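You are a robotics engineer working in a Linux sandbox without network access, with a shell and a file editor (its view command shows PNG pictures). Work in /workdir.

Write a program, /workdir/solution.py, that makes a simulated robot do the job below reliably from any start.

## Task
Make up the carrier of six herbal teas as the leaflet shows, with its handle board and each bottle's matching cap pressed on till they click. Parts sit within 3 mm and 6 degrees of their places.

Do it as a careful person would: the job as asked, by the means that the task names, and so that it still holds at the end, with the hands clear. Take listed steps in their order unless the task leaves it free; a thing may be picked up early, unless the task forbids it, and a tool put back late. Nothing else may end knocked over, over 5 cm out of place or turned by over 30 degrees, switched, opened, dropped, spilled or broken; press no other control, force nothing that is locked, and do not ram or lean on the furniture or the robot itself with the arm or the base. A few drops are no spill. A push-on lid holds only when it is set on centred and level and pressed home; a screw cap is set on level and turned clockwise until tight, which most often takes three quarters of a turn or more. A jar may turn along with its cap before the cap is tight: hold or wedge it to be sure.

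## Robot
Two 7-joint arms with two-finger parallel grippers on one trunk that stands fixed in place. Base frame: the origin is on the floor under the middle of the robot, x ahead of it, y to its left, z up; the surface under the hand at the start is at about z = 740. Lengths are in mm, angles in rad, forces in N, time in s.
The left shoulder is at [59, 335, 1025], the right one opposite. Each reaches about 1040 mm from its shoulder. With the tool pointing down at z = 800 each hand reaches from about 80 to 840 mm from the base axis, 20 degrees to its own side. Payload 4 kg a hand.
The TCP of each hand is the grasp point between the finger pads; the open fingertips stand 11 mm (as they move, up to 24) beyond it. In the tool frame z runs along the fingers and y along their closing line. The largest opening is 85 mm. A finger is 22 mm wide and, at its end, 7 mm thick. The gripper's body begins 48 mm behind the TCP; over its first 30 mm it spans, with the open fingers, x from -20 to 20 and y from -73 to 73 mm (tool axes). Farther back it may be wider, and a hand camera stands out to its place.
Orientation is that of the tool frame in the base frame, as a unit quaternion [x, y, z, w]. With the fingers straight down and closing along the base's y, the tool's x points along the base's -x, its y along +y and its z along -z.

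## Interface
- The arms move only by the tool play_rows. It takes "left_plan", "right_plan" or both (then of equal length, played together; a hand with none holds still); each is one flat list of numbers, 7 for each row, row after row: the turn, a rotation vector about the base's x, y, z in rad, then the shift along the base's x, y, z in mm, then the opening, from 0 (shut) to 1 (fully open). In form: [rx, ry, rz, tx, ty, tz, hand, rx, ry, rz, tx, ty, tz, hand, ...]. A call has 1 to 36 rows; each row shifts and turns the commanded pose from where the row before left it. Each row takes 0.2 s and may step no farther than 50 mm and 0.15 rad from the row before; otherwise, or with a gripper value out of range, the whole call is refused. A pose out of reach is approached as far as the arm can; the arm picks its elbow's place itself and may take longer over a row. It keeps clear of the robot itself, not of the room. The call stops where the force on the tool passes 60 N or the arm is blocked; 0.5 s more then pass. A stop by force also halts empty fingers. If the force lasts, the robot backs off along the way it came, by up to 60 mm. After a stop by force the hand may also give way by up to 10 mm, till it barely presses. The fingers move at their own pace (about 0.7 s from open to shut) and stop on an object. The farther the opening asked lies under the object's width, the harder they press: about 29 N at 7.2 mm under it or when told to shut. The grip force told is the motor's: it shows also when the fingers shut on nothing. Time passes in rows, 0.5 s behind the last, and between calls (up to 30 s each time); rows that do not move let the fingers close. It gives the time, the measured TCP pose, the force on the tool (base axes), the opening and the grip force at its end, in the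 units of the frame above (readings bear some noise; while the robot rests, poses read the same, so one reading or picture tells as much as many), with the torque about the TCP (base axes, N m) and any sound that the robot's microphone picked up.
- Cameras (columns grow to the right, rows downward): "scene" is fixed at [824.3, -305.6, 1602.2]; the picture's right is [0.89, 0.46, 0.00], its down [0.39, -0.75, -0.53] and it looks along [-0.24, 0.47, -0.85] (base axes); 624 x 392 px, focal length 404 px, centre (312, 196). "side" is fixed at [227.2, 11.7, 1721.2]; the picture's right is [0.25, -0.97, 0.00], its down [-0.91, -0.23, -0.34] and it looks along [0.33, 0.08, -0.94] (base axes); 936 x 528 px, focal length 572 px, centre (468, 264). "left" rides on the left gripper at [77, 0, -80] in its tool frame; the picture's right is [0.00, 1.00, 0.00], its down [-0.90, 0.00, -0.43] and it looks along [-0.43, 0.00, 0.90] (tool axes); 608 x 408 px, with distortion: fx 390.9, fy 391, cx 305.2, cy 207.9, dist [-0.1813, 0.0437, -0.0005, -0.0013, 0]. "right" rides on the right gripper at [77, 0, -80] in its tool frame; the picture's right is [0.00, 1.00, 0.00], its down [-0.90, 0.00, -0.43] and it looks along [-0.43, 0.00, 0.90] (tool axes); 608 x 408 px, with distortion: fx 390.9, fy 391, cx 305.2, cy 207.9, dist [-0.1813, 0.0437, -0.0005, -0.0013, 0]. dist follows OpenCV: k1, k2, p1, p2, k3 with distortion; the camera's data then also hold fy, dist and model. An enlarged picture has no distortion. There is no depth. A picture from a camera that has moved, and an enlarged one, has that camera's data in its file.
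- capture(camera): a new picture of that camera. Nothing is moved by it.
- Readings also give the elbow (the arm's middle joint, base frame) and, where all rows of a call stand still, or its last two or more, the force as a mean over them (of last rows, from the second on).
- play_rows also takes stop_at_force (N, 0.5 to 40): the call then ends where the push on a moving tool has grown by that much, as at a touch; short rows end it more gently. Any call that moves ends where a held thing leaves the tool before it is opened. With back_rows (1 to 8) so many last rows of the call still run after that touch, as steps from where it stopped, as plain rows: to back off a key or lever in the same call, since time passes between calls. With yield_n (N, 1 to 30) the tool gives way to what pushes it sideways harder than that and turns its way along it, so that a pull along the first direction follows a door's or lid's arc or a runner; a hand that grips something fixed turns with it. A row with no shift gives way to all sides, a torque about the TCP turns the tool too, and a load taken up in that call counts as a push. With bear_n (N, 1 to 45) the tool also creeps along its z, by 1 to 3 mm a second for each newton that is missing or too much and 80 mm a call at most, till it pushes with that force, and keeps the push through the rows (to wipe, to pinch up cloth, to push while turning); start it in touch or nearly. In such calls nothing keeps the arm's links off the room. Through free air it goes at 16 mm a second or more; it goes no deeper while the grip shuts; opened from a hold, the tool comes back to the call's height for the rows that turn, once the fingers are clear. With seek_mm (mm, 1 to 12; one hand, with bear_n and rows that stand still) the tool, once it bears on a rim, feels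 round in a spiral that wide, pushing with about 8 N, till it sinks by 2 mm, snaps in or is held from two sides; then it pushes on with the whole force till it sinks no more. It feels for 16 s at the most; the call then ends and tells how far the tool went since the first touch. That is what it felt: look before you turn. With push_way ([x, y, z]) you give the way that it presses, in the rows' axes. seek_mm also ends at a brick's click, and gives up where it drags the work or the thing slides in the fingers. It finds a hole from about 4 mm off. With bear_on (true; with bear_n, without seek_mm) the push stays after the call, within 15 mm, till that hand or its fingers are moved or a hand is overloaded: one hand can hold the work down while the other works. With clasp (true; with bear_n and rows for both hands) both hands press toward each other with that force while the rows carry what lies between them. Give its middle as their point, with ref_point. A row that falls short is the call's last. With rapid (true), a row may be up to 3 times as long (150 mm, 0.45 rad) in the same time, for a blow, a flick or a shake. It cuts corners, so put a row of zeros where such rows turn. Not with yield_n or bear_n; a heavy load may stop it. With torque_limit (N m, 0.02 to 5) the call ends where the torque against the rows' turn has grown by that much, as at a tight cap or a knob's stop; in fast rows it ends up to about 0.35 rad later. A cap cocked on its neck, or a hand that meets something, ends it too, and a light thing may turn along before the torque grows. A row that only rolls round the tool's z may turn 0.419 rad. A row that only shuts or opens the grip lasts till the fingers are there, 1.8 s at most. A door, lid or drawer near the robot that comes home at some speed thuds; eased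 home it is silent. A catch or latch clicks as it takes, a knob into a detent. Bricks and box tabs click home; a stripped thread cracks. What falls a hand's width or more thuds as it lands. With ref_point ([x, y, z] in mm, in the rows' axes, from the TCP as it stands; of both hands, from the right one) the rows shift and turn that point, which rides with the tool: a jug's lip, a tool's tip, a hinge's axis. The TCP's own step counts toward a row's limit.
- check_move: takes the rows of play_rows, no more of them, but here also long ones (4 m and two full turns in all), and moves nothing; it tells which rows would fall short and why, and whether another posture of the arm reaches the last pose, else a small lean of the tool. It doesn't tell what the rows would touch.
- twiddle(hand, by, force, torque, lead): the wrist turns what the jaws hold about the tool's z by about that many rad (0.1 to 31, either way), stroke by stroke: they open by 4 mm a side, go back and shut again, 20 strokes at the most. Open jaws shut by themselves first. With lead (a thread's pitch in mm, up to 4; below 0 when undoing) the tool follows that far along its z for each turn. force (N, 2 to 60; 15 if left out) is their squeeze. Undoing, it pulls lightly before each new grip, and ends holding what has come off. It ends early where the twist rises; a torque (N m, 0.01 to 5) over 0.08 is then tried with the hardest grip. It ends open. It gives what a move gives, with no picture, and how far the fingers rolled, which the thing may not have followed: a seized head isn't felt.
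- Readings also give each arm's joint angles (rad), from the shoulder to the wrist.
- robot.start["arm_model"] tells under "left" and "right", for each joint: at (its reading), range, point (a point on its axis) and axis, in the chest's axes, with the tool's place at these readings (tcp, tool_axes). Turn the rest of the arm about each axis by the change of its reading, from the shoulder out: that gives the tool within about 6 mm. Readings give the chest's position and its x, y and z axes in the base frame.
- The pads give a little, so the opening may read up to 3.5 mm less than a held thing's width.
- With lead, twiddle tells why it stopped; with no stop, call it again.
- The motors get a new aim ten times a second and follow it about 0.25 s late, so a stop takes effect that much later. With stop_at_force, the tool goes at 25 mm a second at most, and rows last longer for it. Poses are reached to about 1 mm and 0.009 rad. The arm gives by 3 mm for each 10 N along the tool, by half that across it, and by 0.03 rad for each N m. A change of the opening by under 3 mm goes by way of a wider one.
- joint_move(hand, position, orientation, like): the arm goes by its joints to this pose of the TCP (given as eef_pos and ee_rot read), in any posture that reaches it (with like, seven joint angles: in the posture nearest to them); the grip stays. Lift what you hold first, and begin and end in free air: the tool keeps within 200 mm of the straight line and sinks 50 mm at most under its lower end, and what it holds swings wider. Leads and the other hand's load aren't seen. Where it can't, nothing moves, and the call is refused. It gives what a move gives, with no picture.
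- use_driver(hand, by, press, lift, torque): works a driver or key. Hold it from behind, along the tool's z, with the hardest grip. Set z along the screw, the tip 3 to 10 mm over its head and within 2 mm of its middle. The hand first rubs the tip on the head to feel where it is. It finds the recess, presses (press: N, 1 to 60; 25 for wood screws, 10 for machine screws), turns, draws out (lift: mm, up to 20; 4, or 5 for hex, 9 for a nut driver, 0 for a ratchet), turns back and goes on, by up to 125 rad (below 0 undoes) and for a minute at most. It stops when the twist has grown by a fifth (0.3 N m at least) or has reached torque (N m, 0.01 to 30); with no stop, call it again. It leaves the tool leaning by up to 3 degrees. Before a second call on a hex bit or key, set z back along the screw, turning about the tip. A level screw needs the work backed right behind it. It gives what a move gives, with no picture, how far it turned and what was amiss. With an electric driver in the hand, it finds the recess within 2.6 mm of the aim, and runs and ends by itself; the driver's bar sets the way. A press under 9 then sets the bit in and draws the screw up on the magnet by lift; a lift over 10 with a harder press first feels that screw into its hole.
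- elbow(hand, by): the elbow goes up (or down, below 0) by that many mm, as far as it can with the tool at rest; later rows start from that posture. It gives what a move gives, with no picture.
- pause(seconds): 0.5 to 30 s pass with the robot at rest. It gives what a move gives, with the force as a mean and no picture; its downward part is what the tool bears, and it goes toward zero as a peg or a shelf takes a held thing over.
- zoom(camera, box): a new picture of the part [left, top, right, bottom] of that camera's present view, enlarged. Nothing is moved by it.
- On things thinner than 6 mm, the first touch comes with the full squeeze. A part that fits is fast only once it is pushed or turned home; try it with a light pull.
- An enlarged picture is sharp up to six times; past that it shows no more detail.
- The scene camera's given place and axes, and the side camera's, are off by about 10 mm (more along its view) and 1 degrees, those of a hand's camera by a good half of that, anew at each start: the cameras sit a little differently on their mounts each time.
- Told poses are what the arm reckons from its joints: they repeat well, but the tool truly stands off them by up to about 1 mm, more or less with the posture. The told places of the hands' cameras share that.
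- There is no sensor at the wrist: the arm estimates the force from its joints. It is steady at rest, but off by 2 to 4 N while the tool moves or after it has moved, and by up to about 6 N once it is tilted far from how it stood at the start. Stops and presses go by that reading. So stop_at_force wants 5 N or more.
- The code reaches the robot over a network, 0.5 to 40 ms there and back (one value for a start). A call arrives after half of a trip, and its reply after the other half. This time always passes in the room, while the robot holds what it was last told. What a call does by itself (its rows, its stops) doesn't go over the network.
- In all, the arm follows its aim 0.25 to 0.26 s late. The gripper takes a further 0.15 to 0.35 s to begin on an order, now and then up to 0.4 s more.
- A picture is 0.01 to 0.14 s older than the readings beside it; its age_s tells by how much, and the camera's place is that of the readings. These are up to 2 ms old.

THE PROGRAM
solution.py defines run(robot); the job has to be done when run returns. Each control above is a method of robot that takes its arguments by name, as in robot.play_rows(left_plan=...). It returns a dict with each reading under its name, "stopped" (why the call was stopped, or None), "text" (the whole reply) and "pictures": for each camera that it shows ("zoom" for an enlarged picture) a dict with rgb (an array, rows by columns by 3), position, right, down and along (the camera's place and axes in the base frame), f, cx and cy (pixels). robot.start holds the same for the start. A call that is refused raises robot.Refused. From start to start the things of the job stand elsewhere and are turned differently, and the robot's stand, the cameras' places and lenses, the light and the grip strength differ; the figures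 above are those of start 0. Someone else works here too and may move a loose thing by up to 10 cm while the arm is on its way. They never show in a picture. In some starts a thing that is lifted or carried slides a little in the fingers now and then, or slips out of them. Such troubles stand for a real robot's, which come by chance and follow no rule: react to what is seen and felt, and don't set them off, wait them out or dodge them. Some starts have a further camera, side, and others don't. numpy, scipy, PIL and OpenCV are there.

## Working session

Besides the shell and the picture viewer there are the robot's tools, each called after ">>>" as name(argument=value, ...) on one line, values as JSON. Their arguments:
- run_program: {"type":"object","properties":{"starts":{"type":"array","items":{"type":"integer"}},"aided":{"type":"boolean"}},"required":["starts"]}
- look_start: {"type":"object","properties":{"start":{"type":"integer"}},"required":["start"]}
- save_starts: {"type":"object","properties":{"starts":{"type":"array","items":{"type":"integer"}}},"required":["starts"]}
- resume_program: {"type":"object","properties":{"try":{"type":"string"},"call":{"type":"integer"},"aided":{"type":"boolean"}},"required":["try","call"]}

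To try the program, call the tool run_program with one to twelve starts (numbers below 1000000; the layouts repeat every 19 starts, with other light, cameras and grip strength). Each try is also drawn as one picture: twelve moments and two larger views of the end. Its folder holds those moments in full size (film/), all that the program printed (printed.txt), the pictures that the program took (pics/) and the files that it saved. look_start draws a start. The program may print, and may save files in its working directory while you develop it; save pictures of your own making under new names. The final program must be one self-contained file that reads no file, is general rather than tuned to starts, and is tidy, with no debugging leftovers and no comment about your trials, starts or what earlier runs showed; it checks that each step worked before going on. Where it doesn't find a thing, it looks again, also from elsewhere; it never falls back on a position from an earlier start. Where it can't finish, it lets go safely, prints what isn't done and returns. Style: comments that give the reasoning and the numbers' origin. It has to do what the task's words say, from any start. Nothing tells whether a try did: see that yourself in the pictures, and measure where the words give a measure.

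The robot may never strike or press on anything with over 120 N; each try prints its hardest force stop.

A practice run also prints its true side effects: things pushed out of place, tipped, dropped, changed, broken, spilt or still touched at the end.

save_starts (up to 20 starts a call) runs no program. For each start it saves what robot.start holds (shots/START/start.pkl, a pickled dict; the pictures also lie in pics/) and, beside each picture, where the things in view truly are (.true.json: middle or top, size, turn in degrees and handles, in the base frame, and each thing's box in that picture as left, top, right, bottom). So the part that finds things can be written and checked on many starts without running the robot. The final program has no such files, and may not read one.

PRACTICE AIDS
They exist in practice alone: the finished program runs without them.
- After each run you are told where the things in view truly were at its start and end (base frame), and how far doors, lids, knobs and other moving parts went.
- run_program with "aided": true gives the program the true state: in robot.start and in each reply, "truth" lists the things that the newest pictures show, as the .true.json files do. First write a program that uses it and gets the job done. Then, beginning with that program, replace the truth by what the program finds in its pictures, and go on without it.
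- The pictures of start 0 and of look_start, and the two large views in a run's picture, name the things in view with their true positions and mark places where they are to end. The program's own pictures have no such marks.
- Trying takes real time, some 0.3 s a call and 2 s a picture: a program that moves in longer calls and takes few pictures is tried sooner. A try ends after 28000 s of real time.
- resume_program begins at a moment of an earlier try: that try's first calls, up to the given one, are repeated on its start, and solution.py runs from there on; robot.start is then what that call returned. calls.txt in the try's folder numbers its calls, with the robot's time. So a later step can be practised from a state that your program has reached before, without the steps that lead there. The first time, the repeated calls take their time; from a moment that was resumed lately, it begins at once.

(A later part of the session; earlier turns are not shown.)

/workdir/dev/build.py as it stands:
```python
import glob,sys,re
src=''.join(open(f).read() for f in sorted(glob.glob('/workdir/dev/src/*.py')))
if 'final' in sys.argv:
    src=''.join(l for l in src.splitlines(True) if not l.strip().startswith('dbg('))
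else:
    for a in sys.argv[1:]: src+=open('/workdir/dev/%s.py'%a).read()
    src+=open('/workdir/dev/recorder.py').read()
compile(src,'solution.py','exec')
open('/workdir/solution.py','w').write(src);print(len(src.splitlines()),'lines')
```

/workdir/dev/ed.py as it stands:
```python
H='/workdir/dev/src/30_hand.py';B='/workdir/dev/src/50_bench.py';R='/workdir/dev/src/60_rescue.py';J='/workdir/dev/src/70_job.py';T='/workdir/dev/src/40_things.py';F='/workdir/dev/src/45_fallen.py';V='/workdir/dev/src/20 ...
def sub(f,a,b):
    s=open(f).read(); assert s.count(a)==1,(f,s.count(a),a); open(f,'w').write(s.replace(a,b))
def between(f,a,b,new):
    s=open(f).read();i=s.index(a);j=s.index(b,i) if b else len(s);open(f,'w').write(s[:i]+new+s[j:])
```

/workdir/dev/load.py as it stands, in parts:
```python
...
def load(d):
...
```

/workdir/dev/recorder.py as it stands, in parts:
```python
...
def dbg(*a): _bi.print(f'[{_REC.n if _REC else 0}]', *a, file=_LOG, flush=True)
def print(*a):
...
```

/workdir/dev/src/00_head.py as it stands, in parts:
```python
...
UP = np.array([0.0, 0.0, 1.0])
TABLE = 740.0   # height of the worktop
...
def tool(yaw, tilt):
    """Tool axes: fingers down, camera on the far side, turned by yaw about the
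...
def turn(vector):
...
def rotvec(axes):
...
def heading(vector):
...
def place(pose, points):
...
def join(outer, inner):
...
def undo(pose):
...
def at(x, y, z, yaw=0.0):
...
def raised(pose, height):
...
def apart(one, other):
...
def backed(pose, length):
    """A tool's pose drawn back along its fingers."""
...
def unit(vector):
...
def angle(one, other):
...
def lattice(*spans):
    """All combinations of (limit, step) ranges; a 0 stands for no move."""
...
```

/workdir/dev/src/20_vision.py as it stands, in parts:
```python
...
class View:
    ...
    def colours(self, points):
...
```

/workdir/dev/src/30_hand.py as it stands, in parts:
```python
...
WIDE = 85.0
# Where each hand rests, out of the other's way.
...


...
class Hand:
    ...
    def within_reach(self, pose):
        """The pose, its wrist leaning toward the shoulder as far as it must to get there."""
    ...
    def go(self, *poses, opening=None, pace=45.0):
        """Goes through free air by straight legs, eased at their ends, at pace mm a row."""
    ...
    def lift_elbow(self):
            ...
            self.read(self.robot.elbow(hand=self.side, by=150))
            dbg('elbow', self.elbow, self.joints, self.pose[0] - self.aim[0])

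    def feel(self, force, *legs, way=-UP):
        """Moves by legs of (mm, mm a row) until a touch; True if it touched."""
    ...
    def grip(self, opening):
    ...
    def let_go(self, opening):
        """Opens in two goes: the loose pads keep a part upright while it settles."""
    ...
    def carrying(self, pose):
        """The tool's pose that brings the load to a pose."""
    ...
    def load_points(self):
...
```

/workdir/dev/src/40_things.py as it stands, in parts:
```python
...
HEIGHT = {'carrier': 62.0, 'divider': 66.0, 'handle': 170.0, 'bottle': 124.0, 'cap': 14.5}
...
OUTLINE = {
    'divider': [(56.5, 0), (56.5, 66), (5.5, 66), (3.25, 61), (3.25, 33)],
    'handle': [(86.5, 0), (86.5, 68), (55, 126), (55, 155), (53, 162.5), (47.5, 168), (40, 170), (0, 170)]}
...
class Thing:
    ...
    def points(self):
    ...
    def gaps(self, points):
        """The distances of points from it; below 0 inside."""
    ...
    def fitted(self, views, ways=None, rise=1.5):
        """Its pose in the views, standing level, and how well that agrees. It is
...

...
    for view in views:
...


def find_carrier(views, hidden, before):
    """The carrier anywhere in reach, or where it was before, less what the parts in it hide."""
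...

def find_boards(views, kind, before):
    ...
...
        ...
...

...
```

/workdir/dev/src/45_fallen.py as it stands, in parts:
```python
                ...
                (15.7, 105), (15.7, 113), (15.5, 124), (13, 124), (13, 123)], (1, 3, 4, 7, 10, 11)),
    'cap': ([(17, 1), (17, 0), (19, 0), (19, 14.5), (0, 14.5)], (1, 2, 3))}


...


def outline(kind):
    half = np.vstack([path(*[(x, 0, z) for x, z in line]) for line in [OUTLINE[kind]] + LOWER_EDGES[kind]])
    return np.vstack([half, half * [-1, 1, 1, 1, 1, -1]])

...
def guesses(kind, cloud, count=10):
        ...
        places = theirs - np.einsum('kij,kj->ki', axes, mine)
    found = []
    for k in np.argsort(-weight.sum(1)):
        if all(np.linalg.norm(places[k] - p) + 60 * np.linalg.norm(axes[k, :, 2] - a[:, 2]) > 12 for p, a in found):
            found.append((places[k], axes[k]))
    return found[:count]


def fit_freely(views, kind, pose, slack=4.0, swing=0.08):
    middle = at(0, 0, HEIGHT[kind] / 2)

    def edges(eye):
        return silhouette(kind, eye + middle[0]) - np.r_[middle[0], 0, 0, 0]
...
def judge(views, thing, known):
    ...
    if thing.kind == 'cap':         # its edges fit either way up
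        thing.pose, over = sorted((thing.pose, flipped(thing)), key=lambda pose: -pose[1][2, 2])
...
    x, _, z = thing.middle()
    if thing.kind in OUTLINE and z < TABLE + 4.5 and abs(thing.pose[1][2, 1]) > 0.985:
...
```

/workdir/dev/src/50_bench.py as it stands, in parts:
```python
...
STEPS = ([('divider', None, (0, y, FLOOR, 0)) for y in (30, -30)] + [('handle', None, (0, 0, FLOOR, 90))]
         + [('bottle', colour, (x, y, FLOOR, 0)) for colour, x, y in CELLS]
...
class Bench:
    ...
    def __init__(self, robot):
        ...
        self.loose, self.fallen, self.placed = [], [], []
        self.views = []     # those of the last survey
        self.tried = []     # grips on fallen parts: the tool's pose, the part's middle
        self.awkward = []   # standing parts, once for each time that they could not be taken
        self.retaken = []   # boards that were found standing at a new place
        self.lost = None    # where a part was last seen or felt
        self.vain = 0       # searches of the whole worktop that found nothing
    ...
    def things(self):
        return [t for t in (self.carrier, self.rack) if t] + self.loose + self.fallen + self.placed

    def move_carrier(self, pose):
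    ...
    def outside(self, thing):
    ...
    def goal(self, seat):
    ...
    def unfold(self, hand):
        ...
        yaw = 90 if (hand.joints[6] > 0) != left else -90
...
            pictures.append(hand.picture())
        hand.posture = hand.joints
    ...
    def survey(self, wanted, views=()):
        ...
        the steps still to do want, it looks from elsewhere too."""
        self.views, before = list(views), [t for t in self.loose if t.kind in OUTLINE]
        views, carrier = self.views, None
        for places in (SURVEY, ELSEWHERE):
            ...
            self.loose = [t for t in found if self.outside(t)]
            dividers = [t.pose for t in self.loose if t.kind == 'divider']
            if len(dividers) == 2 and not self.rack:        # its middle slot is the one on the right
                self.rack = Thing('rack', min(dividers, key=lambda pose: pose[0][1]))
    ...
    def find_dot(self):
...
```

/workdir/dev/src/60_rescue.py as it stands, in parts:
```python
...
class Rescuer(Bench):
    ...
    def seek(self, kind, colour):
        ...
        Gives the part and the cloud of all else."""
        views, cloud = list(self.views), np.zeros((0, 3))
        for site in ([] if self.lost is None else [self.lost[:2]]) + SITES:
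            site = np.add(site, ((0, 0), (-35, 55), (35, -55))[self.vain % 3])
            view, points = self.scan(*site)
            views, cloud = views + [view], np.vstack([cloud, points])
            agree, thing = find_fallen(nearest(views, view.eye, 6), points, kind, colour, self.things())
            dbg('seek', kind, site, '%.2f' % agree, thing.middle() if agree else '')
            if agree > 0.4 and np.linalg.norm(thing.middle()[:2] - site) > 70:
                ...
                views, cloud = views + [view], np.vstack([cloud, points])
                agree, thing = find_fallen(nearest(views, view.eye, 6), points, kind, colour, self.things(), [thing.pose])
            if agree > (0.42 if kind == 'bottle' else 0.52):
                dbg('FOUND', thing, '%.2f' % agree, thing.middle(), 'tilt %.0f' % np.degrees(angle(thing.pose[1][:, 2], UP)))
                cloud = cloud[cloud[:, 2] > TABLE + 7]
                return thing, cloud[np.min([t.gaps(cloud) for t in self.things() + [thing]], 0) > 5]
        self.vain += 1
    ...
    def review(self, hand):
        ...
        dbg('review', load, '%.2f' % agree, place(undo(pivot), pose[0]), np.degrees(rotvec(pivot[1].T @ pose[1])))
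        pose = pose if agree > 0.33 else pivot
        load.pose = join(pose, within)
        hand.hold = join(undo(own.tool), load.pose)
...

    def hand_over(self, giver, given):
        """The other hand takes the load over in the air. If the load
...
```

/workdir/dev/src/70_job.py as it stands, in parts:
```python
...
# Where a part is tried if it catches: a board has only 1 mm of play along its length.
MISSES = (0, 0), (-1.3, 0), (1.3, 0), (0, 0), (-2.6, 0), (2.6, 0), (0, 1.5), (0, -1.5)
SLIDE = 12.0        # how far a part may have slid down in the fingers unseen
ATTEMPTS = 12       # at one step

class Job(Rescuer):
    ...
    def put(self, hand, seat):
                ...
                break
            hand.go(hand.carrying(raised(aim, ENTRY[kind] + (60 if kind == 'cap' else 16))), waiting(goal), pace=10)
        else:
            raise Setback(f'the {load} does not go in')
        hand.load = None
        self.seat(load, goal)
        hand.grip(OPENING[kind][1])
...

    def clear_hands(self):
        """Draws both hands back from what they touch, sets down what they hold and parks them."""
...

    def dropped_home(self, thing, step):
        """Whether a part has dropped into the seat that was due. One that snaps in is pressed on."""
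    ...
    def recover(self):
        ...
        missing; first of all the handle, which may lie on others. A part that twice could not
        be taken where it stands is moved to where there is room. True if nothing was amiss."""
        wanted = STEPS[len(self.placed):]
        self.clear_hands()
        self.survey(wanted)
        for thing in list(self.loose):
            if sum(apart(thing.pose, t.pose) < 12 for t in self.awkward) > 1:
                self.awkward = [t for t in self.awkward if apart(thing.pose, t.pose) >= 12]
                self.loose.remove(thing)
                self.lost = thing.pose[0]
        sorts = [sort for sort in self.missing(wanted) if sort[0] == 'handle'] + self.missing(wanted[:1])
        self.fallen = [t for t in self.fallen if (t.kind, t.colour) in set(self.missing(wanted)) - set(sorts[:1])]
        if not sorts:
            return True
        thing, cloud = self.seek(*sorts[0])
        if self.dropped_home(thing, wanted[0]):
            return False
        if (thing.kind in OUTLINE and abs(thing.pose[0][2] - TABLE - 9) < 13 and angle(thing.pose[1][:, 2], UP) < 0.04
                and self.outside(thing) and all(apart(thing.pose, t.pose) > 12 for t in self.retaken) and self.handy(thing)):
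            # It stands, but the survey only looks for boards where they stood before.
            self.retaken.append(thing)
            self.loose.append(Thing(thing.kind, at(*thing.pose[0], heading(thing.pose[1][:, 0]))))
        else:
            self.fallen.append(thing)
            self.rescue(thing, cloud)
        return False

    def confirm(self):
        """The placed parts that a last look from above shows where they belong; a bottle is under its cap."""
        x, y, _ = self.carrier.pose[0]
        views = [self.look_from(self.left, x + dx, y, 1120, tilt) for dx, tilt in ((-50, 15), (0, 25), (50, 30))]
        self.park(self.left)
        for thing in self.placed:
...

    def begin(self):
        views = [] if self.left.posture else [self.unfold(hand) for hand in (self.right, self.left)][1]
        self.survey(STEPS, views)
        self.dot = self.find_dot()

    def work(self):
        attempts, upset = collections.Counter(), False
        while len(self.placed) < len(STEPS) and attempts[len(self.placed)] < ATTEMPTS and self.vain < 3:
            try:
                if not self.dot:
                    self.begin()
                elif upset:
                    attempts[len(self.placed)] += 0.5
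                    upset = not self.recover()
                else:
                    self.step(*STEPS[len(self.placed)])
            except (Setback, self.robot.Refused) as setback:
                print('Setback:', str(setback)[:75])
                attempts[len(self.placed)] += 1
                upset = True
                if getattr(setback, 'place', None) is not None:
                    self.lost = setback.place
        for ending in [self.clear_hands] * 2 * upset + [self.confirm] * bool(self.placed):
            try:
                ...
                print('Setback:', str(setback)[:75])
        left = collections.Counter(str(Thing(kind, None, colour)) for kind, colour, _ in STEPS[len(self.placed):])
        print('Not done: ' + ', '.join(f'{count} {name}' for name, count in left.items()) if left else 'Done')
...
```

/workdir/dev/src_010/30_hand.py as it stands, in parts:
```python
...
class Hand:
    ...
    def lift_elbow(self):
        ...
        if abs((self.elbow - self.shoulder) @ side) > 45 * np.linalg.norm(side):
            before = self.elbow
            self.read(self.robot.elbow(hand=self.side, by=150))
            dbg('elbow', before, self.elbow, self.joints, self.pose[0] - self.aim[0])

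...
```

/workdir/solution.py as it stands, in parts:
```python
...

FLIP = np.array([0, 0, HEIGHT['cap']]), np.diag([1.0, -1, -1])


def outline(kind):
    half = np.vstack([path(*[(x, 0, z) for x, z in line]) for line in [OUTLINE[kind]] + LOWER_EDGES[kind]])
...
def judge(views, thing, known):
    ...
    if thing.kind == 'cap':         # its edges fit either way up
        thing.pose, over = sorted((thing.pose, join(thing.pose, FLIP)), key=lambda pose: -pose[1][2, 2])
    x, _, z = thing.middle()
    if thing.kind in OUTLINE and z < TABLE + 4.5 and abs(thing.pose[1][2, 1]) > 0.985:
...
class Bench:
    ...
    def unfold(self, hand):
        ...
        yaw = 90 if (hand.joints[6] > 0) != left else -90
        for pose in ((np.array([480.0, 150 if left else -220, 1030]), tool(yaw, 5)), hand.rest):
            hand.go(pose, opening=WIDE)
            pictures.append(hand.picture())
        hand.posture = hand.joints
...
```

View /workdir/start0/pics/000_scene.png

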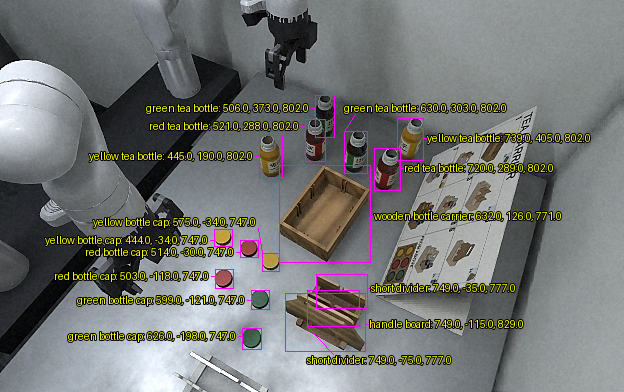

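```bash
cd /workdir/dev; cat > e1.py <<'EOF'
from ed import *
# which way up a divider is
sub(T,"def find_carrier(",'''def slot_lead(views, pose):
    """How much more a divider's upper half shows the slot than its lower half, as a
    logarithm: 1.4 or more if the pose has it the right way up, below 0 if not."""
    leads, z = [], np.r_[44:63:2, 4:23:2]
    for view in views:
        left, middle, right = (view.colours(place(pose, np.outer(z, UP) + (x, 0, 0))) for x in (-9, 0, 9))
        facing = abs(unit(place(undo(pose), view.eye) - 33 * UP)[1]) > 0.2
        if facing and len(left) == len(middle) == len(right) == len(z):
            unlike = np.minimum(np.abs(middle - left).sum(1), np.abs(middle - right).sum(1))
            upper, lower = np.median(unlike.reshape(2, -1), 1) + 2      # the grain is 2 grey levels
            leads.append(np.log(upper / lower))
    return np.mean(leads) if leads else 1.0


def find_carrier(''')
between(T,'''    fits = [Thing(kind, pose).fitted(views, lattice((9, 1), 0, 0, 0, 0, 0))''',"    return found\n\n\ndef find_bottles",'''    found = []
    for poses, sure in ((before, 0.43), ([pose for score, pose in starts if score > 0.5], 0.52)):
        fits = [Thing(kind, pose).fitted(views, lattice((9, 1), 0, 0, 0, 0, 0)) for pose in poses]
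        found += [(pose, agree) for pose, agree in fits
                  if agree > sure and (kind == 'handle' or slot_lead(views, pose) > 0.2)]
    boards = []
    for pose, agree in sorted(found, key=lambda f: -f[1]):
        dbg(kind + '?', pose[0], agree)
        if all(np.linalg.norm(board.pose[0] - pose[0]) > 30 for board in boards):
            boards.append(Thing(kind, pose))
''')
sub(T,"            boards.append(Thing(kind, pose))\n    return found","            boards.append(Thing(kind, pose))\n    return boards")
sub(F,"FLIP = np.array([0, 0, HEIGHT['cap']]), np.diag([1.0, -1, -1])\n\n\n",'''

def flipped(thing):
    return join(thing.pose, (HEIGHT[thing.kind] * UP, np.diag([1.0, -1, -1])))


''')
sub(F,"(1, 2, 3))}\n\n\n\ndef","(1, 2, 3))}\n\n\ndef")
sub(F,"sorted((thing.pose, join(thing.pose, FLIP)), key=lambda pose: -pose[1][2, 2])\n","""sorted((thing.pose, flipped(thing)), key=lambda pose: -pose[1][2, 2])
    if thing.kind == 'divider' and slot_lead(views, thing.pose) < 0:
        dbg('FLIPPED', thing.middle(), agree)
        thing.pose, agree = fit_freely(views, thing.kind, flipped(thing))
""")
# rests farther out of each other's way
sub(H,'''# Where each hand rests, out of the other's way.
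PARK = {'left': (np.array([480.0, 320, 1030]), tool(0, 5)), 'right': (np.array([480.0, -380, 1030]), tool(0, 15))}
''','''# Where each hand rests, out of the other's way.
PARK = {'left': (np.array([340.0, 350, 1090]), tool(0, 0)), 'right': (np.array([360.0, -420, 1090]), tool(0, 0))}
''')
sub(B,'''        for pose in ((np.array([480.0, 150 if left else -220, 1030]), tool(yaw, 5)), hand.rest):
            hand.go(pose, opening=WIDE)
''','''        for y, axes in ((150 if left else -220, tool(yaw, 5)), (320 if left else -380, tool(0, 5 if left else 15))):
            hand.go((np.array([480.0, y, 1030]), axes), opening=WIDE)
''')
sub(H,"            before = self.elbow\n","")
sub(H,"dbg('elbow', before, self.elbow,","dbg('elbow', self.elbow,")
EOF
python e1.py && sed -n 50,66p src/45_fallen.py
```

```text
                (15.7, 105), (15.7, 113), (15.5, 124), (13, 124), (13, 123)], (1, 3, 4, 7, 10, 11)),
    'cap': ([(17, 1), (17, 0), (19, 0), (19, 14.5), (0, 14.5)], (1, 2, 3))}


def flipped(thing):
    return join(thing.pose, (HEIGHT[thing.kind] * UP, np.diag([1.0, -1, -1])))


def outline(kind):
    half = np.vstack([path(*[(x, 0, z) for x, z in line]) for line in [OUTLINE[kind]] + LOWER_EDGES[kind]])
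    return np.vstack([half, half * [-1, 1, 1, 1, 1, -1]])


def silhouette(kind, eye):
    """The edges that a part shows to an eye anywhere in its frame."""
    if kind in OUTLINE:
        rows = outline(kind)
```

```bash
cd /workdir/dev; cat > e2.py <<'EOF'
from ed import *
sub(B,"        self.views = []     # those of the last survey\n","        self.unseen = []    # boards that may still stand where they did, behind one that has fallen\n        self.views = []     # those of the last survey\n")
sub(B,"+ self.loose + self.fallen + self.placed\n","+ self.loose + self.unseen + self.fallen + self.placed\n")
sub(B,"list(views), [t for t in self.loose if t.kind in OUTLINE]\n","list(views), [t for t in self.loose + self.unseen if t.kind in OUTLINE]\n")
sub(B,"            dividers = [t.pose for t in self.loose if t.kind == 'divider']\n","""            self.unseen = [t for t in before if (t.kind, None) in self.missing(wanted)
                           and all(apart(t.pose, seen.pose) > 30 for seen in self.loose)]
            dividers = [t.pose for t in self.loose if t.kind == 'divider']
""")
sub(R,"        views, cloud = list(self.views), np.zeros((0, 3))\n","        views, cloud = list(self.views), np.zeros((0, 3))\n        known = [t for t in self.things() if t not in self.unseen]\n")
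sub(R,"points, kind, colour, self.things())\n","points, kind, colour, known)\n")
sub(R,"points, kind, colour, self.things(), [thing.pose])\n","points, kind, colour, known, [thing.pose])\n")
sub(R,"for t in self.things() + [thing]], 0) > 5]","for t in known + [thing]], 0) > 5]")
between(R,"        pose = pose if agree > 0.33 else pivot\n","    def hand_over",'''        shift, axes = join(undo(pivot), pose if agree > 0.33 else pivot)
        swing = rotvec(axes) * (0, 1, 0)
        load.pose = join(join(pivot, (shift * (1, 0, 1), turn(swing))), within)
        hand.hold = join(undo(own.tool), load.pose)
        return abs(swing[1])

''')
sub(J,"MISSES = (0, 0), (-1.3, 0), (1.3, 0), (0, 0), (-2.6, 0), (2.6, 0), (0, 1.5), (0, -1.5)","MISSES = (0, 0), (0, 0), (-1.3, 0), (1.3, 0), (-2.6, 0), (2.6, 0), (0, 1.5), (0, -1.5)")
sub(J,"ATTEMPTS = 12       # at one step","ATTEMPTS = 16       # at one step")
sub(J,"""            hand.go(hand.carrying(raised(aim, ENTRY[kind] + (60 if kind == 'cap' else 16))), waiting(goal), pace=10)
""","""            hand.go(hand.carrying(raised(aim, ENTRY[kind] + (60 if kind == 'cap' else 16))), waiting(goal), pace=10)
            if kind == 'handle':    # a swing of one degree puts its foot 3 mm off, and only its face shows that
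                self.look_from(self.left, goal[0][0] - 170, goal[0][1] + 70, 1190, 45)
                self.review(hand)
""")
between(J,"    def clear_hands(self):","    def dropped_home",'''    def attempt(self, action, *arguments):
        """Runs an action; True if it went without a setback."""
        try:
            action(*arguments)
            return True
        except (Setback, self.robot.Refused) as setback:
            print('Setback:', str(setback)[:75])
            self.upset = True
            if getattr(setback, 'place', None) is not None:
                self.lost = setback.place
            return False

    def retire(self, hand):
        if hand.load and hand.source:
            self.lay_back(hand)
        elif hand.load:
            self.set_down(hand)
        self.park(hand)

    def clear_hands(self):
        """Draws both hands back from what they touch, sets down what they hold and parks them."""
        hands = sorted((self.left, self.right), key=lambda hand: hand.load is not None)
        for hand in hands:
            if not hand.load:
                hand.grip(min(WIDE, max(hand.ask, hand.opening + 15)))
                self.attempt(hand.go, hand.within_reach(backed(hand.aim, 30)))
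        # If one can't get away, the other may have been in its way.
        for hand in [hand for hand in hands if not self.attempt(self.retire, hand)]:
            self.retire(hand)

    def give_up(self, hand):
        """Lowers a load that found no free place till it rests on something, and lets go."""
        hand.feel(7, (place(hand.pose, hand.load_points())[:, 2].min() - TABLE + 10, 4))
        hand.let_go(min(WIDE, hand.width + 12))
        hand.go(hand.within_reach(backed(hand.pose, 60)), pace=12)
        self.park(hand)

''')
between(J,"        wanted = STEPS[len(self.placed):]\n        self.clear_hands()","    def confirm",'''        wanted = STEPS[len(self.placed):]
        self.clear_hands()
        self.survey(wanted)
        for thing in list(self.loose):
            if sum(apart(thing.pose, t.pose) < 12 for t in self.awkward) > 1:
                self.awkward = [t for t in self.awkward if apart(thing.pose, t.pose) >= 12]
                self.loose.remove(thing)
                self.lost = thing.pose[0]
        missing = self.missing(wanted)
        sorts = [sort for sort in missing if sort[0] == 'handle'] + self.missing(wanted[:1])
        self.fallen = [t for t in self.fallen if (t.kind, t.colour) in set(missing) - set(sorts[:1])]
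        self.upset = bool(sorts)
        if not sorts:
            return
        thing, cloud = self.seek(*sorts[0])
        body = place(thing.pose, thing.points())
        self.unseen = [t for t in self.unseen if (t.gaps(body) < 0).mean() < 0.15
                       and (t.kind != thing.kind or missing.count(sorts[0]) > 1)]
        if self.dropped_home(thing, wanted[0]):
            return
        if (thing.kind in OUTLINE and abs(thing.pose[0][2] - TABLE - 9) < 13 and angle(thing.pose[1][:, 2], UP) < 0.04
                and self.outside(thing) and all(apart(thing.pose, t.pose) > 12 for t in self.retaken) and self.handy(thing)):
            # It stands, but the survey only looks for boards where they stood before.
            self.retaken.append(thing)
            self.loose.append(Thing(thing.kind, at(*thing.pose[0], heading(thing.pose[1][:, 0]))))
        else:
            self.fallen.append(thing)
            self.rescue(thing, cloud)

''')
sub(J," is moved to where there is room. True if nothing was amiss."," is moved to where there is room.")
between(J,"    def begin(self):","        left = collections",'''    def begin(self):
        views = [] if self.left.posture else [self.unfold(hand) for hand in (self.right, self.left)][1]
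        self.survey(STEPS, views)
        self.dot = self.find_dot()

    def work(self):
        attempts = collections.Counter()
        while len(self.placed) < len(STEPS) and attempts[len(self.placed)] < ATTEMPTS and self.vain < 3:
            due = len(self.placed)
            attempts[due] += 1
            if not self.dot:
                self.attempt(self.begin)
            elif self.upset:
                self.attempt(self.recover)
            else:
                self.attempt(self.step, *STEPS[due])
        if self.upset and not self.attempt(self.clear_hands):
            for hand in (self.left, self.right):
                if hand.load:
                    self.attempt(self.give_up, hand)
        if self.placed:
            self.attempt(self.confirm)
''')
sub(J,"ATTEMPTS = 16       # at one step","ATTEMPTS = 20       # rounds of trying or putting right for one step")
sub(B,"        self.lost = None    # where","        self.upset = False  # after a setback, till all that is needed stands ready again\n        self.lost = None    # where")
EOF
python e2.py; cat > swing.py <<'EOF'


# ---- development only: a wrong belief about how the handle hangs
_take3 = Job.take
def _take4(self, hand, kind, colour, goal):
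    _take3(self, hand, kind, colour, goal)
    if kind == 'handle':
        r = np.random.default_rng(int(abs(self.robot.start['pictures']['scene']['position'][0]) * 1000))
        p = at(0, 0, 160)
        e = (np.array([r.uniform(-2, 2), 0, 0]), turn((0, r.choice([-1, 1]) * r.uniform(0.025, 0.06), 0)))
        dbg('SWUNG', e[0], np.degrees(rotvec(e[1])))
        hand.hold = join(join(join(hand.hold, p), e), undo(p))
Job.take = _take4
EOF
cd ..; python dev/build.py drop swing; sed -i 's/^_CHOICES = .*/_CHOICES = [range(3, 9), range(3, 9), range(9, 15), range(9, 15)]/' dev/drop.py; python dev/build.py drop swing; tail -5 dev/drop.py
```

```text
2078 lines
2078 lines
    raise Setback(f'the {load} has slipped out', self.pose[0])


Hand.play, Job.take, Job.__init__ = _play2, _take2, _init2
_CHOICES = [range(3, 9), range(3, 9), range(9, 15), range(9, 15)]
```

>>> run_program(starts=[65,66,67,68,69,70,71,72], aided=true)

```text
start 65: the program ran to its end; ended at 786 s after 519 calls; force stops 0; side effects: none; picture: runs/018_start65/film.png
truly, at the start (base frame, mm): wooden bottle carrier middle [619.0, 126.0, 771.0], turned -93.0 degrees; short divider middle [749.0, -35.0, 777.0], turned 0.0 degrees; short divider middle [749.0, -75.0, 777.0], turned 0.0 degrees; yellow tea bottle middle [486.0, 240.0, 802.0], turned -45.0 degrees; yellow tea bottle middle [745.0, 408.0, 802.0], turned 48.0 degrees; red tea bottle middle [765.0, 174.0, 802.0], turned 44.0 degrees; red tea bottle middle [639.0, 400.0, 802.0], turned 30.0 degrees; green tea bottle middle [709.0, 297.0, 802.0], turned 23.0 degrees; green tea bottle middle [515.0, 334.0, 802.0], turned -7.0 degrees; handle board middle [749.0, -115.0, 829.0], turned 0.0 degrees; yellow bottle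 cap middle [650.0, -69.0, 747.0], turned 122.0 degrees; yellow bottle cap middle [426.0, -73.0, 747.0], turned 52.0 degrees; red bottle cap middle [426.0, 20.0, 747.0], turned 57.0 degrees; red bottle cap middle [439.0, 86.0, 747.0], turned 92.0 degrees; green bottle cap middle [517.0, -196.0, 747.0], turned 74.0 degrees; green bottle cap middle [493.0, -56.0, 747.0], turned 108.0 degrees
truly, at the end (base frame, mm): wooden bottle carrier middle [619.0, 125.0, 771.0], turned -93.0 degrees; short divider middle [620.0, 156.0, 781.0], turned -3.0 degrees; short divider middle [618.0, 96.0, 781.0], turned -3.0 degrees; yellow tea bottle middle [652.0, 184.0, 810.0], turned -40.0 degrees; yellow tea bottle middle [591.0, 186.0, 810.0], turned 83.0 degrees; red tea bottle middle [648.0, 124.0, 810.0], turned 41.0 degrees; red tea bottle middle [589.0, 127.0, 810.0], turned -3.0 degrees; green tea bottle middle [587.0, 67.0, 810.0], turned 20.0 degrees; green tea bottle middle [647.0, 64.0, 810.0], turned -10.0 degrees; handle board middle [619.0, 125.0, 833.0], turned 87.0 degrees; yellow bottle cap middle [652.0, 184.0, 868.0], turned 119.0 degrees; yellow bottle cap middle [591.0, 186.0, 868.0], turned 49.0 degrees; red bottle cap middle [589.0, 127.0, 868.0], turned 62.0 degrees; red bottle cap middle [648.0, 124.0, 868.0], turned 43.0 degrees; green bottle cap middle [647.0, 64.0, 868.0], turned 114.0 degrees; green bottle cap middle [587.0, 67.0, 868.0], turned 112.0 degrees
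Done

start 66: the program ran to its end; ended at 1016 s after 632 calls; force stops 0; side effects: none; picture: runs/018_start66/film.png
truly, at the start (base frame, mm): wooden bottle carrier middle [654.0, 121.0, 771.0], turned -102.0 degrees; short divider middle [749.0, -35.0, 777.0], turned 0.0 degrees; short divider middle [749.0, -75.0, 777.0], turned 0.0 degrees; yellow tea bottle middle [534.0, 288.0, 802.0], turned -62.0 degrees; yellow tea bottle middle [725.0, 415.0, 802.0], turned 64.0 degrees; red tea bottle middle [713.0, 333.0, 802.0], turned 13.0 degrees; red tea bottle middle [623.0, 366.0, 802.0], turned 32.0 degrees; green tea bottle middle [615.0, 283.0, 802.0], turned 0.0 degrees; green tea bottle middle [448.0, 353.0, 802.0], turned 1.0 degrees; handle board middle [749.0, -115.0, 829.0], turned 0.0 degrees; yellow bottle cap middle [631.0, -39.0, 747.0], turned 66.0 degrees; yellow bottle cap middle [435.0, -177.0, 747.0], turned 74.0 degrees; red bottle cap middle [439.0, -27.0, 747.0], turned 103.0 degrees; red bottle cap middle [531.0, -22.0, 747.0], turned 94.0 degrees; green bottle cap middle [522.0, -164.0, 747.0], turned 76.0 degrees; green bottle cap middle [614.0, -123.0, 747.0], turned 75.0 degrees
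truly, at the end (base frame, mm): wooden bottle carrier middle [654.0, 121.0, 771.0], turned -103.0 degrees; short divider middle [660.0, 150.0, 781.0], turned -13.0 degrees; short divider middle [647.0, 92.0, 781.0], turned -13.0 degrees; yellow tea bottle middle [638.0, 186.0, 810.0], turned 57.0 degrees; yellow tea bottle middle [696.0, 172.0, 810.0], turned 14.0 degrees; red tea bottle middle [683.0, 115.0, 810.0], turned 0.0 degrees; red tea bottle middle [624.0, 127.0, 810.0], turned 19.0 degrees; green tea bottle middle [670.0, 56.0, 810.0], turned -13.0 degrees; green tea bottle middle [611.0, 71.0, 810.0], turned -3.0 degrees; handle board middle [654.0, 121.0, 833.0], turned 78.0 degrees; yellow bottle cap middle [638.0, 186.0, 868.0], turned 32.0 degrees; yellow bottle cap middle [696.0, 172.0, 868.0], turned 74.0 degrees; red bottle cap middle [624.0, 127.0, 868.0], turned 99.0 degrees; red bottle cap middle [683.0, 115.0, 868.0], turned 86.0 degrees; green bottle cap middle [611.0, 71.0, 868.0], turned 71.0 degrees; green bottle cap middle [670.0, 56.0, 868.0], turned 63.0 degrees
Done

start 67: the program ran to its end; ended at 1037 s after 642 calls; force stops 0; side effects: none; picture: runs/018_start67/film.png
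truly, at the start (base frame, mm): wooden bottle carrier middle [698.0, 109.0, 771.0], turned -88.0 degrees; short divider middle [749.0, -35.0, 777.0], turned 0.0 degrees; short divider middle [749.0, -75.0, 777.0], turned 0.0 degrees; yellow tea bottle middle [452.0, 231.0, 802.0], turned -30.0 degrees; yellow tea bottle middle [741.0, 386.0, 802.0], turned 40.0 degrees; red tea bottle middle [738.0, 276.0, 802.0], turned 49.0 degrees; red tea bottle middle [616.0, 367.0, 802.0], turned 21.0 degrees; green tea bottle middle [539.0, 195.0, 802.0], turned 22.0 degrees; green tea bottle middle [439.0, 334.0, 802.0], turned -19.0 degrees; handle board middle [749.0, -115.0, 829.0], turned 0.0 degrees; yellow bottle cap middle [597.0, -40.0, 747.0], turned 100.0 degrees; yellow bottle cap middle [524.0, -155.0, 747.0], turned 88.0 degrees; red bottle cap middle [593.0, 18.0, 747.0], turned 94.0 degrees; red bottle cap middle [514.0, 31.0, 747.0], turned 67.0 degrees; green bottle cap middle [695.0, -167.0, 747.0], turned 125.0 degrees; green bottle cap middle [526.0, -42.0, 747.0], turned 77.0 degrees
truly, at the end (base frame, mm): wooden bottle carrier middle [698.0, 107.0, 771.0], turned -88.0 degrees; short divider middle [697.0, 137.0, 781.0], turned 1.0 degrees; short divider middle [698.0, 77.0, 781.0], turned 2.0 degrees; yellow tea bottle middle [665.0, 165.0, 810.0], turned -147.0 degrees; yellow tea bottle middle [725.0, 168.0, 810.0], turned 46.0 degrees; red tea bottle middle [667.0, 107.0, 810.0], turned 50.0 degrees; red tea bottle middle [727.0, 108.0, 810.0], turned 23.0 degrees; green tea bottle middle [728.0, 49.0, 810.0], turned 16.0 degrees; green tea bottle middle [669.0, 46.0, 810.0], turned -18.0 degrees; handle board middle [698.0, 107.0, 833.0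], turned 91.0 degrees; yellow bottle cap middle [665.0, 165.0, 868.0], turned 43.0 degrees; yellow bottle cap middle [725.0, 168.0, 868.0], turned 89.0 degrees; red bottle cap middle [667.0, 107.0, 868.0], turned 118.0 degrees; red bottle cap middle [727.0, 108.0, 868.0], turned 104.0 degrees; green bottle cap middle [669.0, 46.0, 868.0], turned -150.0 degrees; green bottle cap middle [728.0, 49.0, 868.0], turned 72.0 degrees
Done

start 68: the program ran to its end; ended at 1738 s after 1002 calls; force stops 0; side effects: none; picture: runs/018_start68/film.png
truly, at the start (base frame, mm): wooden bottle carrier middle [678.0, 111.0, 771.0], turned -84.0 degrees; short divider middle [749.0, -35.0, 777.0], turned 0.0 degrees; short divider middle [749.0, -75.0, 777.0], turned 0.0 degrees; yellow tea bottle middle [541.0, 242.0, 802.0], turned -69.0 degrees; yellow tea bottle middle [743.0, 407.0, 802.0], turned 51.0 degrees; red tea bottle middle [718.0, 306.0, 802.0], turned 47.0 degrees; red tea bottle middle [666.0, 384.0, 802.0], turned 0.0 degrees; green tea bottle middle [633.0, 282.0, 802.0], turned -3.0 degrees; green tea bottle middle [576.0, 372.0, 802.0], turned 5.0 degrees; handle board middle [749.0, -115.0, 829.0], turned 0.0 degrees; yellow bottle cap middle [608.0, -42.0, 747.0], turned 79.0 degrees; yellow bottle cap middle [431.0, -168.0, 747.0], turned 61.0 degrees; red bottle cap middle [454.0, 14.0, 747.0], turned 108.0 degrees; red bottle cap middle [422.0, 87.0, 747.0], turned 63.0 degrees; green bottle cap middle [660.0, -178.0, 747.0], turned 56.0 degrees; green bottle cap middle [480.0, -77.0, 747.0], turned 117.0 degrees
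truly, at the end (base frame, mm): wooden bottle carrier middle [678.0, 111.0, 771.0], turned -84.0 degrees; short divider middle [675.0, 140.0, 781.0], turned 6.0 degrees; short divider middle [681.0, 81.0, 781.0], turned 6.0 degrees; yellow tea bottle middle [702.0, 173.0, 810.0], turned -55.0 degrees; yellow tea bottle middle [642.0, 167.0, 810.0], turned 13.0 degrees; red tea bottle middle [708.0, 113.0, 810.0], turned 53.0 degrees; red tea bottle middle [649.0, 107.0, 810.0], turned -140.0 degrees; green tea bottle middle [715.0, 56.0, 810.0], turned 4.0 degrees; green tea bottle middle [655.0, 48.0, 810.0], turned -167.0 degrees; handle board middle [678.0, 111.0, 833.0], turned 96.0 degrees; yellow bottle cap middle [642.0, 167.0, 868.0], turned 51.0 degrees; yellow bottle cap middle [702.0, 173.0, 868.0], turned 67.0 degrees; red bottle cap middle [649.0, 107.0, 868.0], turned 121.0 degrees; red bottle cap middle [708.0, 113.0, 868.0], turned 69.0 degrees; green bottle cap middle [655.0, 48.0, 868.0], turned -155.0 degrees; green bottle cap middle [715.0, 56.0, 868.0], turned 123.0 degrees
Done

start 69: the program ran to its end; ended at 1333 s after 807 calls; force stops 0; side effects: none; picture: runs/018_start69/film.png
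truly, at the start (base frame, mm): wooden bottle carrier middle [617.0, 123.0, 771.0], turned -96.0 degrees; short divider middle [749.0, -35.0, 777.0], turned 0.0 degrees; short divider middle [749.0, -75.0, 777.0], turned 0.0 degrees; yellow tea bottle middle [437.0, 228.0, 802.0], turned -52.0 degrees; yellow tea bottle middle [723.0, 395.0, 802.0], turned 28.0 degrees; red tea bottle middle [744.0, 243.0, 802.0], turned 57.0 degrees; red tea bottle middle [622.0, 394.0, 802.0], turned 21.0 degrees; green tea bottle middle [659.0, 310.0, 802.0], turned 14.0 degrees; green tea bottle middle [499.0, 388.0, 802.0], turned -46.0 degrees; handle board middle [749.0, -115.0, 829.0], turned 0.0 degrees; yellow bottle cap middle [498.0, 66.0, 747.0], turned 107.0 degrees; yellow bottle cap middle [444.0, -63.0, 747.0], turned 86.0 degrees; red bottle cap middle [583.0, -35.0, 747.0], turned 56.0 degrees; red bottle cap middle [508.0, -77.0, 747.0], turned 105.0 degrees; green bottle cap middle [612.0, -215.0, 747.0], turned 73.0 degrees; green bottle cap middle [619.0, -135.0, 747.0], turned 75.0 degrees
truly, at the end (base frame, mm): wooden bottle carrier middle [617.0, 122.0, 771.0], turned -96.0 degrees; short divider middle [620.0, 152.0, 781.0], turned -6.0 degrees; short divider middle [614.0, 92.0, 781.0], turned -6.0 degrees; yellow tea bottle middle [654.0, 179.0, 810.0], turned -50.0 degrees; yellow tea bottle middle [594.0, 184.0, 810.0], turned -129.0 degrees; red tea bottle middle [648.0, 118.0, 810.0], turned 51.0 degrees; red tea bottle middle [588.0, 125.0, 810.0], turned 17.0 degrees; green tea bottle middle [582.0, 65.0, 810.0], turned -73.0 degrees; green tea bottle middle [641.0, 58.0, 810.0], turned -52.0 degrees; handle board middle [617.0, 122.0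, 833.0], turned 84.0 degrees; yellow bottle cap middle [594.0, 184.0, 868.0], turned 100.0 degrees; yellow bottle cap middle [654.0, 179.0, 868.0], turned 85.0 degrees; red bottle cap middle [588.0, 125.0, 868.0], turned 17.0 degrees; red bottle cap middle [648.0, 118.0, 868.0], turned 99.0 degrees; green bottle cap middle [582.0, 65.0, 868.0], turned 76.0 degrees; green bottle cap middle [641.0, 58.0, 868.0], turned 140.0 degrees
Done

start 70: the program ran to its end; ended at 982 s after 624 calls; force stops 0; side effects: none; picture: runs/018_start70/film.png
truly, at the start (base frame, mm): wooden bottle carrier middle [681.0, 136.0, 771.0], turned -97.0 degrees; short divider middle [749.0, -35.0, 777.0], turned 0.0 degrees; short divider middle [749.0, -75.0, 777.0], turned 0.0 degrees; yellow tea bottle middle [458.0, 267.0, 802.0], turned -19.0 degrees; yellow tea bottle middle [712.0, 389.0, 802.0], turned 50.0 degrees; red tea bottle middle [716.0, 293.0, 802.0], turned 40.0 degrees; red tea bottle middle [607.0, 401.0, 802.0], turned -1.0 degrees; green tea bottle middle [545.0, 180.0, 802.0], turned -28.0 degrees; green tea bottle middle [538.0, 293.0, 802.0], turned -7.0 degrees; handle board middle [749.0, -115.0, 829.0], turned 0.0 degrees; yellow bottle cap middle [544.0, 84.0, 747.0], turned 98.0 degrees; yellow bottle cap middle [406.0, -144.0, 747.0], turned 78.0 degrees; red bottle cap middle [426.0, -28.0, 747.0], turned 112.0 degrees; red bottle cap middle [523.0, -58.0, 747.0], turned 57.0 degrees; green bottle cap middle [509.0, -121.0, 747.0], turned 85.0 degrees; green bottle cap middle [637.0, -35.0, 747.0], turned 102.0 degrees
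truly, at the end (base frame, mm): wooden bottle carrier middle [681.0, 136.0, 771.0], turned -97.0 degrees; short divider middle [685.0, 166.0, 781.0], turned -7.0 degrees; short divider middle [677.0, 106.0, 781.0], turned -7.0 degrees; yellow tea bottle middle [659.0, 198.0, 810.0], turned 144.0 degrees; yellow tea bottle middle [718.0, 191.0, 810.0], turned 51.0 degrees; red tea bottle middle [711.0, 131.0, 810.0], turned 33.0 degrees; red tea bottle middle [651.0, 138.0, 810.0], turned 120.0 degrees; green tea bottle middle [644.0, 79.0, 810.0], turned -28.0 degrees; green tea bottle middle [701.0, 72.0, 810.0], turned -15.0 degrees; handle board middle [681.0, 136.0, 833.0], turned 83.0 degrees; yellow bottle cap middle [659.0, 198.0, 868.0], turned 69.0 degrees; yellow bottle cap middle [718.0, 191.0, 868.0], turned 79.0 degrees; red bottle cap middle [711.0, 131.0, 868.0], turned 98.0 degrees; red bottle cap middle [651.0, 138.0, 868.0], turned 14.0 degrees; green bottle cap middle [701.0, 72.0, 868.0], turned 72.0 degrees; green bottle cap middle [644.0, 79.0, 868.0], turned 88.0 degrees
Done

start 71: the program ran to its end; ended at 1057 s after 653 calls; force stops 0; side effects: none; picture: runs/018_start71/film.png
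truly, at the start (base frame, mm): wooden bottle carrier middle [685.0, 113.0, 771.0], turned -87.0 degrees; short divider middle [749.0, -35.0, 777.0], turned 0.0 degrees; short divider middle [749.0, -75.0, 777.0], turned 0.0 degrees; yellow tea bottle middle [412.0, 182.0, 802.0], turned -24.0 degrees; yellow tea bottle middle [719.0, 412.0, 802.0], turned 33.0 degrees; red tea bottle middle [710.0, 326.0, 802.0], turned 34.0 degrees; red tea bottle middle [618.0, 388.0, 802.0], turned 6.0 degrees; green tea bottle middle [543.0, 167.0, 802.0], turned 34.0 degrees; green tea bottle middle [517.0, 298.0, 802.0], turned -6.0 degrees; handle board middle [749.0, -115.0, 829.0], turned 0.0 degrees; yellow bottle cap middle [571.0, 76.0, 747.0], turned 57.0 degrees; yellow bottle cap middle [416.0, -120.0, 747.0], turned 63.0 degrees; red bottle cap middle [414.0, -39.0, 747.0], turned 68.0 degrees; red bottle cap middle [501.0, -81.0, 747.0], turned 65.0 degrees; green bottle cap middle [637.0, -187.0, 747.0], turned 108.0 degrees; green bottle cap middle [636.0, -68.0, 747.0], turned 70.0 degrees
truly, at the end (base frame, mm): wooden bottle carrier middle [685.0, 111.0, 771.0], turned -87.0 degrees; short divider middle [683.0, 141.0, 781.0], turned 3.0 degrees; short divider middle [687.0, 81.0, 781.0], turned 3.0 degrees; yellow tea bottle middle [711.0, 172.0, 810.0], turned -13.0 degrees; yellow tea bottle middle [652.0, 170.0, 810.0], turned 125.0 degrees; red tea bottle middle [654.0, 109.0, 810.0], turned 7.0 degrees; red tea bottle middle [715.0, 113.0, 810.0], turned 9.0 degrees; green tea bottle middle [657.0, 50.0, 810.0], turned 36.0 degrees; green tea bottle middle [718.0, 54.0, 810.0], turned -11.0 degrees; handle board middle [685.0, 111.0, 833.0],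 turned 93.0 degrees; yellow bottle cap middle [652.0, 170.0, 868.0], turned 61.0 degrees; yellow bottle cap middle [711.0, 172.0, 868.0], turned 67.0 degrees; red bottle cap middle [654.0, 109.0, 868.0], turned 80.0 degrees; red bottle cap middle [715.0, 113.0, 868.0], turned 68.0 degrees; green bottle cap middle [657.0, 50.0, 868.0], turned 119.0 degrees; green bottle cap middle [718.0, 54.0, 868.0], turned 44.0 degrees
Done

start 72: the program ran to its end; ended at 820 s after 532 calls; force stops 0; side effects: none; picture: runs/018_start72/film.png
truly, at the start (base frame, mm): wooden bottle carrier middle [673.0, 135.0, 771.0], turned -95.0 degrees; short divider middle [749.0, -35.0, 777.0], turned 0.0 degrees; short divider middle [749.0, -75.0, 777.0], turned 0.0 degrees; yellow tea bottle middle [540.0, 230.0, 802.0], turned -65.0 degrees; yellow tea bottle middle [759.0, 389.0, 802.0], turned 42.0 degrees; red tea bottle middle [726.0, 303.0, 802.0], turned 6.0 degrees; red tea bottle middle [628.0, 373.0, 802.0], turned 21.0 degrees; green tea bottle middle [649.0, 280.0, 802.0], turned 8.0 degrees; green tea bottle middle [486.0, 387.0, 802.0], turned -5.0 degrees; handle board middle [749.0, -115.0, 829.0], turned 0.0 degrees; yellow bottle cap middle [540.0, 35.0, 747.0], turned 86.0 degrees; yellow bottle cap middle [439.0, -125.0, 747.0], turned 102.0 degrees; red bottle cap middle [402.0, 3.0, 747.0], turned 65.0 degrees; red bottle cap middle [557.0, -30.0, 747.0], turned 107.0 degrees; green bottle cap middle [527.0, -158.0, 747.0], turned 81.0 degrees; green bottle cap middle [592.0, -106.0, 747.0], turned 83.0 degrees
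truly, at the end (base frame, mm): wooden bottle carrier middle [673.0, 134.0, 771.0], turned -95.0 degrees; short divider middle [676.0, 164.0, 781.0], turned -6.0 degrees; short divider middle [671.0, 104.0, 781.0], turned -5.0 degrees; yellow tea bottle middle [650.0, 197.0, 810.0], turned -69.0 degrees; yellow tea bottle middle [708.0, 192.0, 810.0], turned 45.0 degrees; red tea bottle middle [704.0, 131.0, 810.0], turned 1.0 degrees; red tea bottle middle [644.0, 137.0, 810.0], turned -82.0 degrees; green tea bottle middle [698.0, 72.0, 810.0], turned 3.0 degrees; green tea bottle middle [638.0, 77.0, 810.0], turned -11.0 degrees; handle board middle [673.0, 134.0, 833.0], turned 85.0 degrees; yellow bottle cap middle [650.0, 197.0, 868.0], turned 119.0 degrees; yellow bottle cap middle [708.0, 192.0, 868.0], turned 110.0 degrees; red bottle cap middle [644.0, 137.0, 868.0], turned 68.0 degrees; red bottle cap middle [704.0, 131.0, 868.0], turned 94.0 degrees; green bottle cap middle [638.0, 77.0, 868.0], turned 83.0 degrees; green bottle cap middle [698.0, 72.0, 868.0], turned 77.0 degrees
Done
```

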